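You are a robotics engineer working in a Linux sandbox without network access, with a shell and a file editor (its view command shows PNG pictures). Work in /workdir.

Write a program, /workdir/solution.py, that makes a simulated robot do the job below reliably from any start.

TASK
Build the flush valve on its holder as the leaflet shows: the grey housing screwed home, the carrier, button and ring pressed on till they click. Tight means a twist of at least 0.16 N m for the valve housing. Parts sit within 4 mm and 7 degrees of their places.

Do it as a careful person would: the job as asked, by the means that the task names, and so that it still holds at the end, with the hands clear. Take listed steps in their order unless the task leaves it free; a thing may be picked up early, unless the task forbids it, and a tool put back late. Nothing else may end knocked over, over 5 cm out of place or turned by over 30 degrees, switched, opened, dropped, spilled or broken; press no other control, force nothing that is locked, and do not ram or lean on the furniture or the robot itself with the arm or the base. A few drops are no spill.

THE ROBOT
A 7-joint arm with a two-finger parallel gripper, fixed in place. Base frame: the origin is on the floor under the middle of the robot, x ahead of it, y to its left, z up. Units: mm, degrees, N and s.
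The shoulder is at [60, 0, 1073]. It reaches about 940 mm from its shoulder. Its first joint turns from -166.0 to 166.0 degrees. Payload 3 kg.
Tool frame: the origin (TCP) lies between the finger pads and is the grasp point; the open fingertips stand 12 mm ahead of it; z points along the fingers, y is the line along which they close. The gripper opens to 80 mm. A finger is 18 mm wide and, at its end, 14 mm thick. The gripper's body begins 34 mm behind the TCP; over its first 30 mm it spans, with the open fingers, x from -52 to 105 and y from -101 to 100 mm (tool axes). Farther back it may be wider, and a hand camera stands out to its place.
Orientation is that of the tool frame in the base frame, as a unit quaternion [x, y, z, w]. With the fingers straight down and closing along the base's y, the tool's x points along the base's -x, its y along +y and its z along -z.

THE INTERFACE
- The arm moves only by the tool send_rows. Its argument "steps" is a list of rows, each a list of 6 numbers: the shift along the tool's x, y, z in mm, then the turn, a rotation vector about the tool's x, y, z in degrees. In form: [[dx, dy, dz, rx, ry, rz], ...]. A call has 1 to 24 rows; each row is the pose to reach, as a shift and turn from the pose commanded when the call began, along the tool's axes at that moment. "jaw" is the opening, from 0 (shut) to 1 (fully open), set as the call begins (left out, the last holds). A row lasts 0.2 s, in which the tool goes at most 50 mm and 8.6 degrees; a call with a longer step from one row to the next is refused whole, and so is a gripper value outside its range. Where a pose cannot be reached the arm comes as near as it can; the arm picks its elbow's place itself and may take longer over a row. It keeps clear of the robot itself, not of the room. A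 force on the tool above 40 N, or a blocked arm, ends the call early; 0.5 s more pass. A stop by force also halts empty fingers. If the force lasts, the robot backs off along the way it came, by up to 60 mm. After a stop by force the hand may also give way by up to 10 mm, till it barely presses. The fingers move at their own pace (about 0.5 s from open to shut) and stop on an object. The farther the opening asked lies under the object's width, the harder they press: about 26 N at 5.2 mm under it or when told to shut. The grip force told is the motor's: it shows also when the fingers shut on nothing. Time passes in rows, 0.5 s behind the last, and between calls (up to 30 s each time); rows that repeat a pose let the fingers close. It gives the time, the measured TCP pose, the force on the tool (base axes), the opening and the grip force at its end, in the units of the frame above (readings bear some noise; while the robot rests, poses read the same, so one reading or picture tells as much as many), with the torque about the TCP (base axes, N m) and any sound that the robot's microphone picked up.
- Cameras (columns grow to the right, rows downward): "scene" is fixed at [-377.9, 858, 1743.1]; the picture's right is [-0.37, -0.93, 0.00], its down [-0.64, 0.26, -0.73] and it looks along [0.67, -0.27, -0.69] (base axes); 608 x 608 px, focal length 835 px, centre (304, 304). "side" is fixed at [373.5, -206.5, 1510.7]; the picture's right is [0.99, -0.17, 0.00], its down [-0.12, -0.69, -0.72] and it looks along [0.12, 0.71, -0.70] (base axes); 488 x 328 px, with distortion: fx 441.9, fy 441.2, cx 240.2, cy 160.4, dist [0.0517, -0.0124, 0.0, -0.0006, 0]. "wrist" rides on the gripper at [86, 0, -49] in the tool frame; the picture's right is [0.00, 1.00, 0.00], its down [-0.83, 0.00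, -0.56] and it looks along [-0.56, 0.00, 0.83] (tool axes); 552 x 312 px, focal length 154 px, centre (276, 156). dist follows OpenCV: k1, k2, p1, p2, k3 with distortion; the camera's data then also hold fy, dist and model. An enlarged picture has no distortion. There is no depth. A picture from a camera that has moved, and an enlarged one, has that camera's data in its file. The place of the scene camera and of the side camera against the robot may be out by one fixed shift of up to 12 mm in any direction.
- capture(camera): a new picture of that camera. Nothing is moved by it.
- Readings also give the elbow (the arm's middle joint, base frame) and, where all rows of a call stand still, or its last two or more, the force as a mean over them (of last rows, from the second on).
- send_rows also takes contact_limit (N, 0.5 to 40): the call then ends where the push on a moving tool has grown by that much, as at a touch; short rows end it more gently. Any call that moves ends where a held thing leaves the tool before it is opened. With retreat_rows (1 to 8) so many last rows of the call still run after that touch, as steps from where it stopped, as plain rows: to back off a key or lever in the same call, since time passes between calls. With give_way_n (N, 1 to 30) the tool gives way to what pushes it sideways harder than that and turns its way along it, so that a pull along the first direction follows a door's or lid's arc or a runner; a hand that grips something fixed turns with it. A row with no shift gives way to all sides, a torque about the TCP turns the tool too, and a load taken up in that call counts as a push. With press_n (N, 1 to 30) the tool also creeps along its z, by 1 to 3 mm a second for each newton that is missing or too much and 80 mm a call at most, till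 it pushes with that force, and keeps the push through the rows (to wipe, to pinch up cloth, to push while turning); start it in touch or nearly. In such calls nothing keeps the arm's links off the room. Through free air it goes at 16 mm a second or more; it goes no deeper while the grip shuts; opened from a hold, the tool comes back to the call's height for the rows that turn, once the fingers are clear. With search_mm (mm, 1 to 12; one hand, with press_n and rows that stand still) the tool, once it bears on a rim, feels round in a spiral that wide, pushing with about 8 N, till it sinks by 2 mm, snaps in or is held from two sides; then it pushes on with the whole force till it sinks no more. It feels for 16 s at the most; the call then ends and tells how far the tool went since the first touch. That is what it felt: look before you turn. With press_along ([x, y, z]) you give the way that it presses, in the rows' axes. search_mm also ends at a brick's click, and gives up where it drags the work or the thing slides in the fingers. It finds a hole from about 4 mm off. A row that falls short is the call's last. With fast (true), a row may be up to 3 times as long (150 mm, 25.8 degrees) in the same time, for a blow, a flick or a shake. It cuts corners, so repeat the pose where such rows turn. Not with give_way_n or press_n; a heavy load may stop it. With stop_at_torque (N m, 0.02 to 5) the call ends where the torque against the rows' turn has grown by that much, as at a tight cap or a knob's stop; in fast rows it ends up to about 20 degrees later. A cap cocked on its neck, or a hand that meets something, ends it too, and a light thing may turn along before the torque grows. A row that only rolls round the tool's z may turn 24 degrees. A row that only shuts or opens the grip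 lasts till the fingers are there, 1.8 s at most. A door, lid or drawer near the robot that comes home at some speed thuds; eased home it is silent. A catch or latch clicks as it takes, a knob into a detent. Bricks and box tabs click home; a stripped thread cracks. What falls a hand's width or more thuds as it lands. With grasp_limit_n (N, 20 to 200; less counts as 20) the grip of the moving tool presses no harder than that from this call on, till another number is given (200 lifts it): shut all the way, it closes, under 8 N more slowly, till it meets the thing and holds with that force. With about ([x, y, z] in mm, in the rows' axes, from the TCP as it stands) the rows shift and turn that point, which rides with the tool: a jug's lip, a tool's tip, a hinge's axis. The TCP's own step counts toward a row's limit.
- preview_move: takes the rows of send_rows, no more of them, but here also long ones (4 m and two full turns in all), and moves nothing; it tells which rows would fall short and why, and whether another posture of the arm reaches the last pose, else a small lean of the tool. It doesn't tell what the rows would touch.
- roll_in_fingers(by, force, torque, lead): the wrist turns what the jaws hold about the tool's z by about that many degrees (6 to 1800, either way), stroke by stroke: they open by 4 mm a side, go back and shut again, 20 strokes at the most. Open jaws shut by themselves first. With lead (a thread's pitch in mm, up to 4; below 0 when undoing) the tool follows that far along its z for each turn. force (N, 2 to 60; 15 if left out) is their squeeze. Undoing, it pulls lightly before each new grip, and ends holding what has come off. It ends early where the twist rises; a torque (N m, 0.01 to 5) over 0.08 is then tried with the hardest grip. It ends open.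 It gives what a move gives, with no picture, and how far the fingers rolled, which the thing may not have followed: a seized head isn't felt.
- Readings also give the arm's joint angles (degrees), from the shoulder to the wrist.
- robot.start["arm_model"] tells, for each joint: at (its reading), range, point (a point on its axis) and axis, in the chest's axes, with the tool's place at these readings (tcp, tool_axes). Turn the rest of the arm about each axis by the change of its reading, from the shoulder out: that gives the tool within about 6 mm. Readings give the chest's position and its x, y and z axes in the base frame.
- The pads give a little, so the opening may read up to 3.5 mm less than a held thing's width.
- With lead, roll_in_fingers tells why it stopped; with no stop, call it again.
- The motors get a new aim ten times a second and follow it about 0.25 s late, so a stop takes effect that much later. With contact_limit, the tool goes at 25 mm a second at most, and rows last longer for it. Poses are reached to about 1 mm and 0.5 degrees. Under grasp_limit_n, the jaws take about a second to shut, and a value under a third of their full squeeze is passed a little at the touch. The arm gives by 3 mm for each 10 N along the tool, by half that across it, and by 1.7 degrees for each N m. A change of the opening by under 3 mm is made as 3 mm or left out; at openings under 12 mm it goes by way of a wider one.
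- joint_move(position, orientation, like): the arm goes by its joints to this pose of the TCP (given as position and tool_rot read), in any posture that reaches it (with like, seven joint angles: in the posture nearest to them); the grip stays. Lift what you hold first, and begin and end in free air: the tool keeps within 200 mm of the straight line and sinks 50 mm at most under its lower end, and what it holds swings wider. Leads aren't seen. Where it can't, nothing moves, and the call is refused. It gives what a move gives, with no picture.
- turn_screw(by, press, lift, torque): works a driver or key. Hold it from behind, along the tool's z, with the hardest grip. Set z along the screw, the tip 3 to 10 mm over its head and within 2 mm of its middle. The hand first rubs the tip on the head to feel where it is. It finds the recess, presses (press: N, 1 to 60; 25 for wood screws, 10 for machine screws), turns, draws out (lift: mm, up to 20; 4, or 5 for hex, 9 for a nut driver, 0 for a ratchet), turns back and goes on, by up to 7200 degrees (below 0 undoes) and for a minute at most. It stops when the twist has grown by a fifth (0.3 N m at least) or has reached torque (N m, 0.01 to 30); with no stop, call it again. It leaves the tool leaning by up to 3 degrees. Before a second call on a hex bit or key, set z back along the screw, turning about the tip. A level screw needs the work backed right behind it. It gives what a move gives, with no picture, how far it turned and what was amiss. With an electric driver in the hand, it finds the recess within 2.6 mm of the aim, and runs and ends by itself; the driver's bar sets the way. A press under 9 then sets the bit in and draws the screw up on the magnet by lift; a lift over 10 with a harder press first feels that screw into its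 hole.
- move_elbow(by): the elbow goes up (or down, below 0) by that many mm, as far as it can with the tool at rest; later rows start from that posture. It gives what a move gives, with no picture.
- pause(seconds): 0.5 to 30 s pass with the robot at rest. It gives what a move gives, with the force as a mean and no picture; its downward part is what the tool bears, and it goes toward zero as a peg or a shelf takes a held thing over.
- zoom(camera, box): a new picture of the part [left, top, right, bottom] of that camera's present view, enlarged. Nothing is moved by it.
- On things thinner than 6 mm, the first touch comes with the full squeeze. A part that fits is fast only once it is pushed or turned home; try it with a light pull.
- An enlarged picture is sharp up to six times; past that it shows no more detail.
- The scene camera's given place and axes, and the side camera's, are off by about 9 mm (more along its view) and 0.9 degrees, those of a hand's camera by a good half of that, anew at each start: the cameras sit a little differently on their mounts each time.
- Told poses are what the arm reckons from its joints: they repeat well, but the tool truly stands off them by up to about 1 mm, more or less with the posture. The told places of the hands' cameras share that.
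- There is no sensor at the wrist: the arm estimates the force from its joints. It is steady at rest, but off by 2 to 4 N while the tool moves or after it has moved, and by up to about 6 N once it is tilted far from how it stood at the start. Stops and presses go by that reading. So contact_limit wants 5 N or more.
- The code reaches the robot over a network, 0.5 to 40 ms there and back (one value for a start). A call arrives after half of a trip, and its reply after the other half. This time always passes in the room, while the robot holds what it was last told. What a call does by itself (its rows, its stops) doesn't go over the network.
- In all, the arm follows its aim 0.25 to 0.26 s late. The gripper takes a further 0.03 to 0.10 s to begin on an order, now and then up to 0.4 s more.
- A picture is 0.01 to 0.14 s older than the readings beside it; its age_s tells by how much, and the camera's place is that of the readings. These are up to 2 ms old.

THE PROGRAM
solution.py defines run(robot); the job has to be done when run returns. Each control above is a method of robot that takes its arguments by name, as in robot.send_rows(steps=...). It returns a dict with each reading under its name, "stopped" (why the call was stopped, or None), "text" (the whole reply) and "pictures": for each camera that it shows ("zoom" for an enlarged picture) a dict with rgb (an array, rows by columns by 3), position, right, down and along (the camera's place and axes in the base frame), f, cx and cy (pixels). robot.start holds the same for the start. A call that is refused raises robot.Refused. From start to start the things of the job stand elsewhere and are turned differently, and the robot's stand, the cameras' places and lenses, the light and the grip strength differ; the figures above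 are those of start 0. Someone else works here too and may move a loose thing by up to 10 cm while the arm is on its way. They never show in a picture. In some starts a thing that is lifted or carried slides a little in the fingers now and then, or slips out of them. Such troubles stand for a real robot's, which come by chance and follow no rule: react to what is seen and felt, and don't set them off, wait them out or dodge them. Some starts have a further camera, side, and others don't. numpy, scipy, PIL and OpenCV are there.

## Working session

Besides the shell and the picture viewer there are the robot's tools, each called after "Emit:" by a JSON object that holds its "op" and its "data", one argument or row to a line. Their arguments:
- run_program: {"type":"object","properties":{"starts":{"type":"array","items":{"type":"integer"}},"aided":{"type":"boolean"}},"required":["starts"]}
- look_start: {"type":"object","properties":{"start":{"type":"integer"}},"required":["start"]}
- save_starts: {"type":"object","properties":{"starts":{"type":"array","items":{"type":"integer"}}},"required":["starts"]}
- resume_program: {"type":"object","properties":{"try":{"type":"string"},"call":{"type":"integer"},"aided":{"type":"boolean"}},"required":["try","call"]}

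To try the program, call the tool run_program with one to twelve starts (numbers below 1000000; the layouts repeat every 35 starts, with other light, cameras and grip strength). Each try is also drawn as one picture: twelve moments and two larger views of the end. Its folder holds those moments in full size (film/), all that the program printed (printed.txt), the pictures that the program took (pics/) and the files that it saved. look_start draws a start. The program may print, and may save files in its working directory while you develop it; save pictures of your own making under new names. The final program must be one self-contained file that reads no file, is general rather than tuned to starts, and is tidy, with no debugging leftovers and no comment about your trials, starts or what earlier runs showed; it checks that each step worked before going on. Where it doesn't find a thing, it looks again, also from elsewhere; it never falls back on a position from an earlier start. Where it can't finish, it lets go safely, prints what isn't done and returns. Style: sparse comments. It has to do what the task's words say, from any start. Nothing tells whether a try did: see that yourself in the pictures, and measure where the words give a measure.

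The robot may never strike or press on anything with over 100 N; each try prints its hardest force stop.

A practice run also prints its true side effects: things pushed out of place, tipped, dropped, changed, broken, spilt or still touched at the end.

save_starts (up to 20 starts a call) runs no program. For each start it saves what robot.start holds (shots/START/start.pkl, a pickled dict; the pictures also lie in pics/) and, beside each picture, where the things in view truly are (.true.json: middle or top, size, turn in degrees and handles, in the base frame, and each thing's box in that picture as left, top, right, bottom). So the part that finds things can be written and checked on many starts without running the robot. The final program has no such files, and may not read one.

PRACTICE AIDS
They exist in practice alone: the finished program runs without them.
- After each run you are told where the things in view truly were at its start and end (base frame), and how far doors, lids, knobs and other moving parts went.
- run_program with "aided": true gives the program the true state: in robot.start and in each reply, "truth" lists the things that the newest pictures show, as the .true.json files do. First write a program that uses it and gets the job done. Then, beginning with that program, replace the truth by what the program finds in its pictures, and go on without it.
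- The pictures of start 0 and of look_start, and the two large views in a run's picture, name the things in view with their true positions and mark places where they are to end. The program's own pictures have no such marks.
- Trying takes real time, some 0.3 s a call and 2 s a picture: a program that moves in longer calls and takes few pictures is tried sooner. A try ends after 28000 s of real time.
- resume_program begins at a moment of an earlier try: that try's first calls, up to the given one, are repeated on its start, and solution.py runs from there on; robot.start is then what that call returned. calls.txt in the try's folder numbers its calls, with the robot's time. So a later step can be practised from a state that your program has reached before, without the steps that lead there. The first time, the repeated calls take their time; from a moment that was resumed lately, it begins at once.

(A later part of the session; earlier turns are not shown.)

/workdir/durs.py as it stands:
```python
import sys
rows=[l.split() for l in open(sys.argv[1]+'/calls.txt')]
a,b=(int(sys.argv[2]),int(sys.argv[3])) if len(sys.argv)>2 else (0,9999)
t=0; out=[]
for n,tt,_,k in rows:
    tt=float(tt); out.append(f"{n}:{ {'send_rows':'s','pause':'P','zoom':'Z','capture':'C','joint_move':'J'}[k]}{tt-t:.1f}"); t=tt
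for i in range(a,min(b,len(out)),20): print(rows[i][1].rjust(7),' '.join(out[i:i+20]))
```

View /workdir/runs/085_start628/film.png

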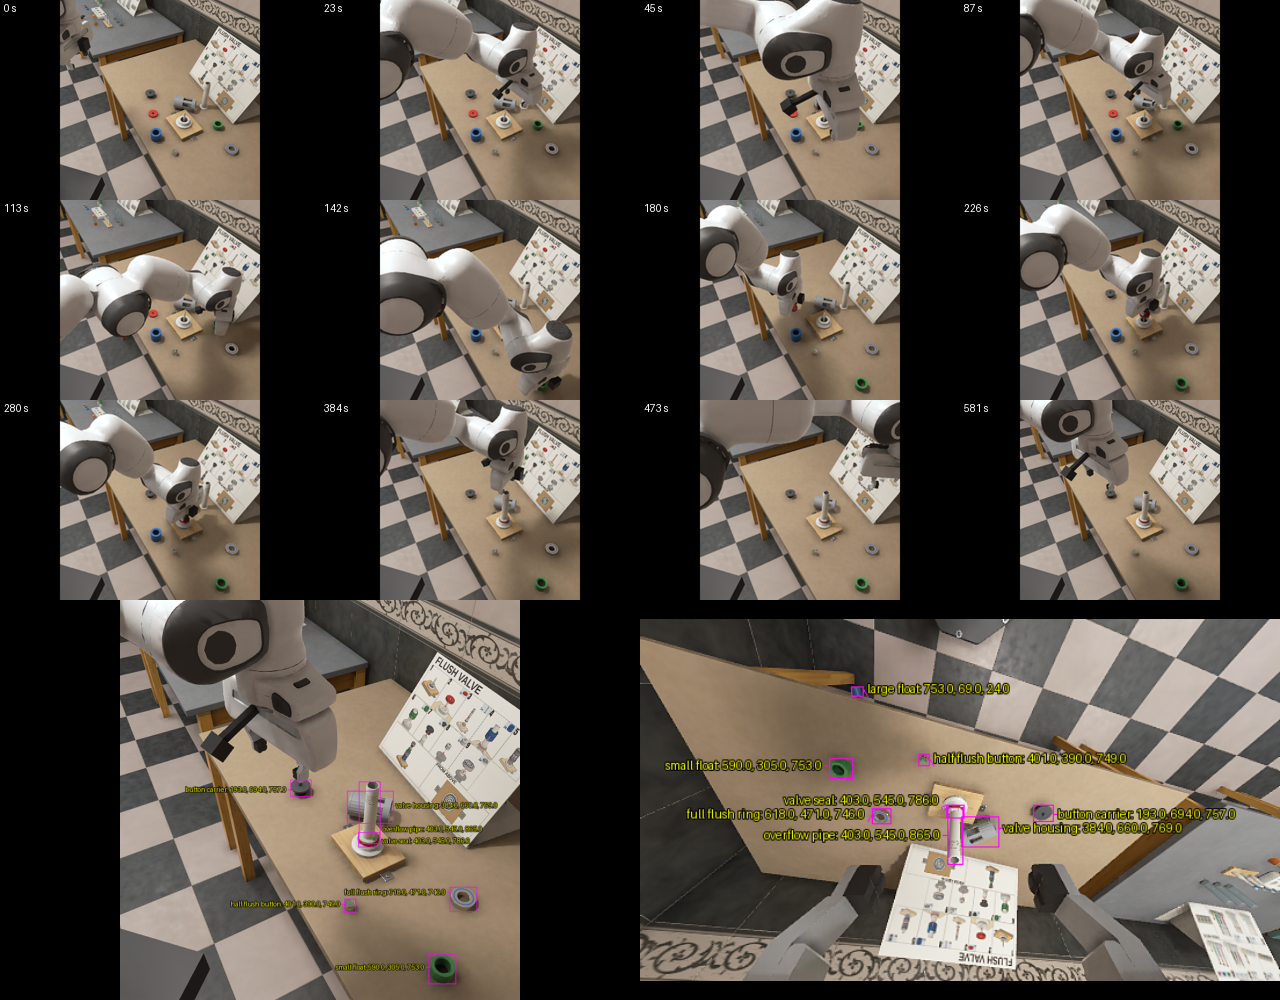

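```bash
cd /workdir; cmp solution.py runs/085_start634/solution.py && cmp solution.py runs/084_start601/solution.py && echo "solution.py is the tried file"; python3 -m pyflakes solution.py; grep -n -i -E "open\(|pickle|truth|aided|start [0-9]|trial|debug" solution.py; cat runs/08[45]_*/printed.txt | sed 's/.*: //' | sort | uniq -c; for d in runs/08[45]_*; do echo $d $(grep -c slipped $d/printed.txt); done; python3 durs.py runs/084_start604 | grep -v '^$' | cut -c1-230 | sed -n '5,44p'
```

```text
solution.py is the tried file
     11 The flush valve is built.
      3 it is not where it was
      1 large float, housing, small float, carrier, button, ring
      1 the carrier slipped out of the fingers
      1 the large float is not where it was
      2 the large float slipped out of the fingers
      2 the overflow pipe slipped out of the fingers
      1 the ring slipped out of the fingers
runs/084_start601 0
runs/084_start604 0
runs/084_start607 0
runs/084_start610 3
runs/084_start613 0
runs/084_start616 0
runs/085_start619 0
runs/085_start622 0
runs/085_start625 2
runs/085_start628 1
runs/085_start631 0
runs/085_start634 0
   95.2 81:P1.0 82:Z0.0 83:s7.3 84:s1.0 85:s2.9 86:s1.4 87:s1.1 88:P1.1 89:C0.0 90:P1.1 91:Z0.0 92:s0.8 93:s2.9 94:P1.1 95:Z0.0 96:s0.8 97:s1.1 98:P1.0 99:s1.6 100:P1.0
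  121.5 101:Z0.1 102:s2.2 103:s3.1 104:s1.7 105:s1.6 106:P1.0 107:Z0.0 108:s3.8 109:s0.8 110:s0.7 111:s0.8 112:s0.7 113:P1.0 114:s1.2 115:s1.1 116:s1.1 117:s1.2 118:s1.1 119:s1.2 120:s1.1
  148.0 121:s1.1 122:s1.2 123:s1.1 124:s1.2 125:s1.1 126:s1.5 127:s2.3 128:s1.1 129:s3.2 130:J1.1 131:s1.9 132:J1.1 133:s1.2 134:P1.0 135:C0.1 136:P1.0 137:Z0.1 138:P1.1 139:s1.5 140:s1.4
  173.3 141:s1.1 142:s0.8 143:s2.7 144:P1.1 145:C0.0 146:Z0.1 147:Z0.0 148:Z0.1 149:Z0.0 150:Z0.1 151:Z0.0 152:s1.6 153:s2.0 154:s1.1 155:P1.1 156:Z0.0 157:s1.3 158:s3.0 159:s1.1 160:J1.0
  191.6 161:s1.2 162:P1.0 163:Z0.1 164:s1.3 165:s3.0 166:s2.9 167:J1.5 168:s1.7 169:s1.2 170:P1.0 171:Z0.0 172:s7.5 173:s1.1 174:s0.8 175:s1.1 176:P1.0 177:C0.1 178:P1.1 179:Z0.0 180:s0.8
  221.7 181:s2.9 182:P1.1 183:Z0.0 184:s0.8 185:s0.7 186:s0.8 187:s0.8 188:s1.6 189:P1.1 190:s1.5 191:P1.1 192:Z0.0 193:s2.0 194:s3.0 195:J1.1 196:s1.7 197:s0.9 198:P1.1 199:Z0.0 200:s0.8
  241.9 201:Z0.1 202:s0.9 203:P1.1 204:s1.1 205:s1.2 206:s1.1 207:s1.1 208:s1.2 209:s1.1 210:s1.2 211:s1.1 212:s1.1 213:s1.2 214:s1.1 215:s1.2 216:s1.1 217:s1.1 218:s1.2 219:s1.1 220:s1.2
  264.8 221:s1.5 222:s1.1 223:s1.8 224:P1.0 225:Z0.1 226:Z0.1 227:s1.2 228:s0.8 229:s0.7 230:s0.8 231:s0.7 232:P1.0 233:s3.8 234:s1.1 235:s1.2 236:s1.1 237:s1.1 238:s1.2 239:s1.1 240:s1.2
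  287.0 241:s1.1 242:s1.1 243:s1.2 244:s1.1 245:s1.2 246:s1.1 247:s1.1 248:s1.2 249:s1.1 250:s1.1 251:s1.2 252:s1.1 253:s1.2 254:s1.1 255:s1.1 256:s1.2 257:s1.1 258:s1.2 259:s1.1 260:s1.1
  309.8 261:s1.2 262:s1.1 263:s1.2 264:s1.1 265:s1.1 266:s1.2 267:s1.1 268:s1.2 269:s1.1 270:s1.1 271:s1.2 272:s1.1 273:s1.1 274:s1.2 275:s1.1 276:s1.2 277:s1.1 278:s1.1 279:s1.2 280:s1.1
  332.6 281:s1.2 282:s1.1 283:s2.3 284:s1.9 285:s0.9 286:s1.2 287:s0.7 288:P1.1 289:C0.0 290:P1.1 291:Z0.0 292:s0.8 293:s2.9 294:P1.1 295:Z0.0 296:s0.8 297:s1.1 298:P1.1 299:s1.5 300:P1.0
  353.3 301:Z0.1 302:s1.7 303:s1.5 304:P1.1 305:Z0.0 306:s1.0 307:s0.9 308:s0.8 309:s0.9 310:Z0.0 311:s1.0 312:P1.0 313:s4.2 314:s1.1 315:s1.1 316:s1.2 317:s1.1 318:s1.2 319:s1.1 320:s1.2
  376.5 321:s1.1 322:s1.1 323:s1.2 324:s1.1 325:s1.1 326:s1.2 327:s1.1 328:s1.2 329:s1.1 330:s1.1 331:s1.4 332:s1.1 333:s2.2 334:P1.0 335:Z0.0 336:s2.0 337:s0.9 338:s1.6 339:s1.5 340:P1.0
  399.5 341:C0.1 342:P1.0 343:Z0.1 344:s0.8 345:s2.9 346:P1.0 347:Z0.1 348:s0.7 349:s0.8 350:s0.7 351:s1.7 352:P1.0 353:s1.5 354:P1.1 355:Z0.0 356:s2.5 357:s2.1 358:P1.1 359:Z0.0 360:s0.9
  420.2 361:s0.7 362:s0.7 363:s0.8 364:Z0.0 365:s1.0 366:s0.7 367:P1.1 368:s5.3 369:s2.8 370:s1.1 371:s1.2 372:s1.1 373:s1.1 374:s1.2 375:s1.1 376:s1.2 377:s2.5 378:P1.0 379:Z0.1 380:s2.0
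  447.1 381:s0.9 382:s1.5 383:s1.4 384:P1.0 385:C0.1 386:P1.0 387:Z0.1 388:s0.8 389:s3.9 390:P1.0 391:Z0.1 392:s0.8 393:s0.7 394:s0.7 395:s0.8 396:s1.8 397:P1.1 398:s1.5 399:P1.0 400:Z0.1
  470.1 401:s3.6 402:s3.0 403:J1.5 404:s0.9 405:P1.0 406:Z0.1 407:s0.9 408:s0.7 409:s0.8 410:s0.7 411:s1.0 412:s0.7 413:s0.7 414:s0.8 415:s5.3 416:s5.4 417:s0.7 418:s0.7 419:s0.8 420:P1.0
  497.9 421:s1.1 422:s1.2 423:s1.1 424:s1.2 425:s1.1 426:s1.1 427:s1.2 428:s1.1 429:s1.2 430:s1.1 431:s1.1 432:s1.2 433:s1.1 434:s1.2 435:s1.1 436:s1.1 437:s1.2 438:s1.1 439:s1.2 440:s1.1
  520.7 441:s1.1 442:s1.2 443:s1.1 444:s1.1 445:s1.2 446:s1.1 447:s1.2 448:s1.1 449:s1.2 450:s1.1 451:s1.1 452:s1.2 453:s1.1 454:s1.1 455:s1.2 456:s1.1 457:s1.2 458:s1.1 459:P1.0 460:s1.2
  543.4 461:s1.1 462:s1.1 463:s1.2 464:s1.1 465:s1.2 466:s1.1 467:s1.1 468:s1.2 469:s1.1 470:s1.2 471:s1.1 472:s1.1 473:s1.2 474:s1.1 475:s1.6 476:s1.1 477:s4.2 478:s1.6 479:s1.3 480:s3.2
  572.3 481:P1.1 482:Z0.0 483:s0.9 484:s0.8 485:s1.9 486:P1.0 487:s4.2 488:s1.5 489:s1.0 490:s3.5 491:P1.0 492:Z0.1 493:s0.9 494:s0.7 495:s0.7 496:s0.8 497:s1.9 498:P1.1 499:s4.1 500:s1.1
  600.5 501:s1.0 502:s3.3 503:P1.1 504:Z0.0 505:s0.9 506:s1.7 507:P1.1 508:s4.1 509:s1.2 510:s1.1 511:s3.5 512:P1.1 513:Z0.0 514:s0.9 515:s0.8 516:s0.7 517:s0.7 518:s1.8 519:P1.0 520:s4.2
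  631.2 521:s1.5 522:s1.2 523:s3.5 524:P1.0 525:Z0.1 526:s0.9 527:s0.7 528:s0.8 529:s0.7 530:s1.7 531:P1.1 532:s4.5 533:s1.4 534:s1.1 535:s3.3 536:P1.1 537:Z0.0 538:s0.9 539:s0.8 540:s0.7
  657.4 541:s0.7 542:s1.8 543:P1.0 544:s4.2 545:s1.5 546:s1.2 547:s3.3 548:P1.0 549:Z0.1 550:s0.9 551:s0.7 552:s0.9 553:s0.7 554:s1.7 555:P1.1 556:s4.1 557:s1.0 558:s0.9 559:s3.3 560:P1.1
  687.9 561:Z0.0 562:s0.9 563:s0.8 564:s0.7 565:s0.7 566:s1.8 567:P1.0 568:s4.2 569:s1.1 570:s1.1 571:s3.6 572:P1.0 573:Z0.1 574:s0.9 575:s0.7 576:s0.8 577:s0.7 578:s1.9 579:P1.1 580:s4.5
  717.1 581:s1.6 582:s1.1 583:s3.5 584:P1.0 585:Z0.1 586:s0.9 587:s0.7 588:s0.8 589:s0.7 590:s1.7 591:P1.1 592:s4.5 593:s1.4 594:s1.1 595:s3.4 596:P1.0 597:Z0.0 598:s0.9 599:s0.8 600:s0.7
  743.2 601:s0.7 602:s1.8 603:P1.0 604:s2.8 605:s1.1 606:s1.1 607:s1.6 608:P1.0 609:Z0.1 610:s0.9 611:s0.7 612:s0.7 613:s0.8 614:s1.7 615:P1.1 616:s2.6 617:s1.4 618:s1.3 619:s1.4 620:P1.0
  767.3 621:Z0.0 622:s4.3 623:s2.2 624:s2.1 625:s3.0 626:J1.2 627:s2.7 628:J1.5 629:s1.9 630:P1.0 631:Z0.0 632:s0.8 633:s3.0 634:P1.0 635:Z0.1 636:s0.7 637:s0.8 638:s0.7 639:s0.7 640:s1.2
  797.2 641:P1.0 642:s1.6 643:P1.0 644:Z0.0 645:s2.5 646:s2.7 647:P1.0 648:Z0.0 649:s0.9 650:s0.7 651:s0.8 652:s0.7 653:Z0.0 654:s1.0 655:s0.8 656:s0.7 657:s0.7 658:P1.1 659:s5.3 660:s1.4
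  821.2 661:s1.1 662:s1.1 663:s1.2 664:s1.1 665:s1.2 666:s0.9 667:s1.1 668:s2.6 669:P1.0 670:Z0.1 671:s2.0 672:s0.8 673:s2.9 674:s1.2 675:P1.0 676:Z0.1 677:s0.7 678:s3.0 679:P1.0 680:Z0.1
  845.0 681:s0.7 682:s0.9 683:s0.7 684:s0.8 685:s1.1 686:P1.0 687:s1.6 688:P1.0 689:Z0.0 690:s1.4 691:s2.9 692:s2.4 693:P1.1 694:Z0.0 695:s0.8 696:s0.8 697:s0.7 698:s0.8 699:Z0.0 700:s1.0
  865.0 701:P1.0 702:s1.2 703:s1.1 704:s1.1 705:s1.2 706:s1.1 707:s1.2 708:s1.1 709:s1.1 710:s1.2 711:s1.1 712:s1.1 713:s1.2 714:s1.1 715:s1.2 716:s1.1 717:s1.1 718:s1.2 719:s1.1 720:s1.2
  887.8 721:s1.1 722:s1.1 723:s1.2 724:s1.1 725:s1.2 726:s1.1 727:s1.1 728:s1.1 729:s1.2 730:s1.7 731:P1.0 732:Z0.1 733:s1.6 734:s0.9 735:s2.8 736:J1.4 737:s1.4 738:P1.0 739:Z0.1 740:s0.7
  912.6 741:s3.0 742:P1.0 743:Z0.0 744:s0.8 745:s1.1 746:P1.1 747:s1.5 748:P1.1 749:Z0.0 750:s1.3 751:s2.9 752:s2.4 753:J1.1 754:P1.0 755:Z0.0 756:s0.8 757:s0.9 758:s0.8 759:Z0.0 760:s1.0
  932.1 761:s0.7 762:s0.8 763:s0.7 764:P1.0 765:s1.2 766:s1.1 767:s1.2 768:s1.1 769:s1.2 770:s1.1 771:s1.1 772:s1.2 773:s1.1 774:s1.1 775:s1.2 776:s1.1 777:s1.2 778:s1.1 779:s1.1 780:s1.2
  954.0 781:s1.1 782:s1.1 783:s1.6 784:s1.2 785:s1.7 786:P1.0 787:Z0.1 788:s1.4 789:s0.7 790:s0.7 791:s0.8 792:s0.8 793:P1.0 794:s3.0 795:s1.1 796:s1.2 797:s1.1 798:s1.1 799:s1.2 800:s1.1
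  977.1 801:s1.2 802:s1.1 803:s1.1 804:s1.2 805:s1.1 806:s1.2 807:s1.1 808:s1.1 809:s1.2 810:s1.1 811:s1.2 812:s1.5 813:s2.2 814:s0.9 815:s2.5 816:J1.3 817:s1.1 818:P1.1 819:Z0.0 820:s0.8
 1002.8 821:s2.9 822:P1.1 823:Z0.0 824:s0.8 825:s0.7 826:s1.2 827:P1.0 828:s1.5 829:P1.1 830:Z0.0 831:s2.3 832:s2.9 833:J1.2 834:s1.5 835:J1.4 836:P1.0 837:Z0.1 838:s0.9 839:s0.7 840:s0.7
 1023.7 841:s0.8 842:Z0.0 843:s1.0 844:s0.7 845:s0.8 846:P1.0 847:s1.2 848:s1.1 849:s1.1 850:s1.2 851:s1.1 852:s1.1 853:s1.2 854:s1.1 855:s1.2 856:s1.1 857:s1.2 858:s1.1 859:s1.1 860:s1.2
 1044.3 861:s1.1 862:s1.1 863:s1.2 864:s1.1 865:s1.2 866:s1.1 867:s1.1 868:s1.2 869:s1.1 870:s1.2 871:s1.5 872:s1.1 873:s1.8 874:P1.0 875:Z0.1 876:P1.1 877:s0.7 878:s1.3 879:s0.9 880:s1.6
python3.13: No module named pyflakes
```

View /workdir/runs/084_start604/film.png

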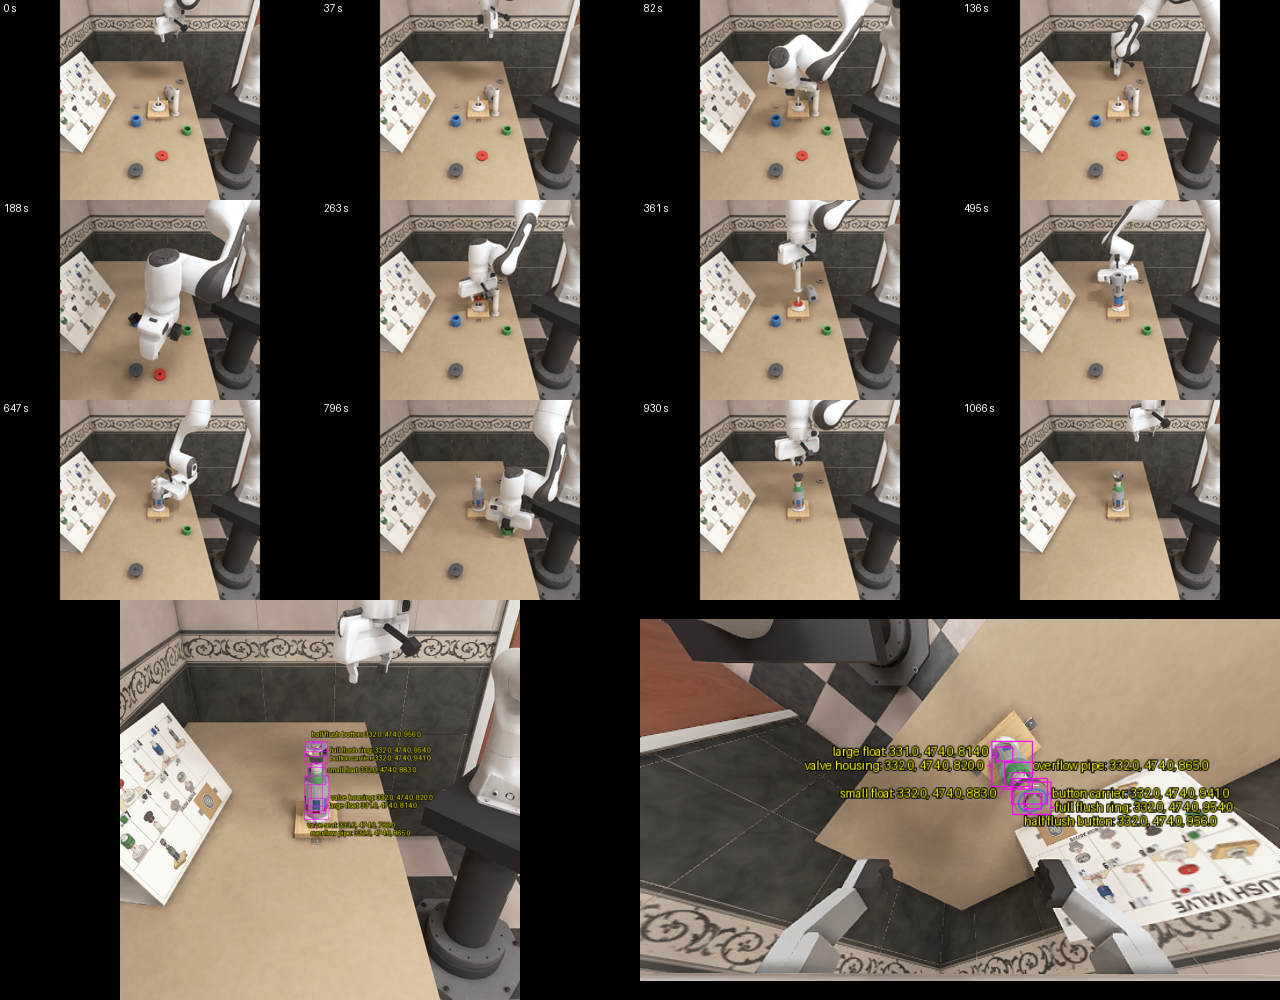

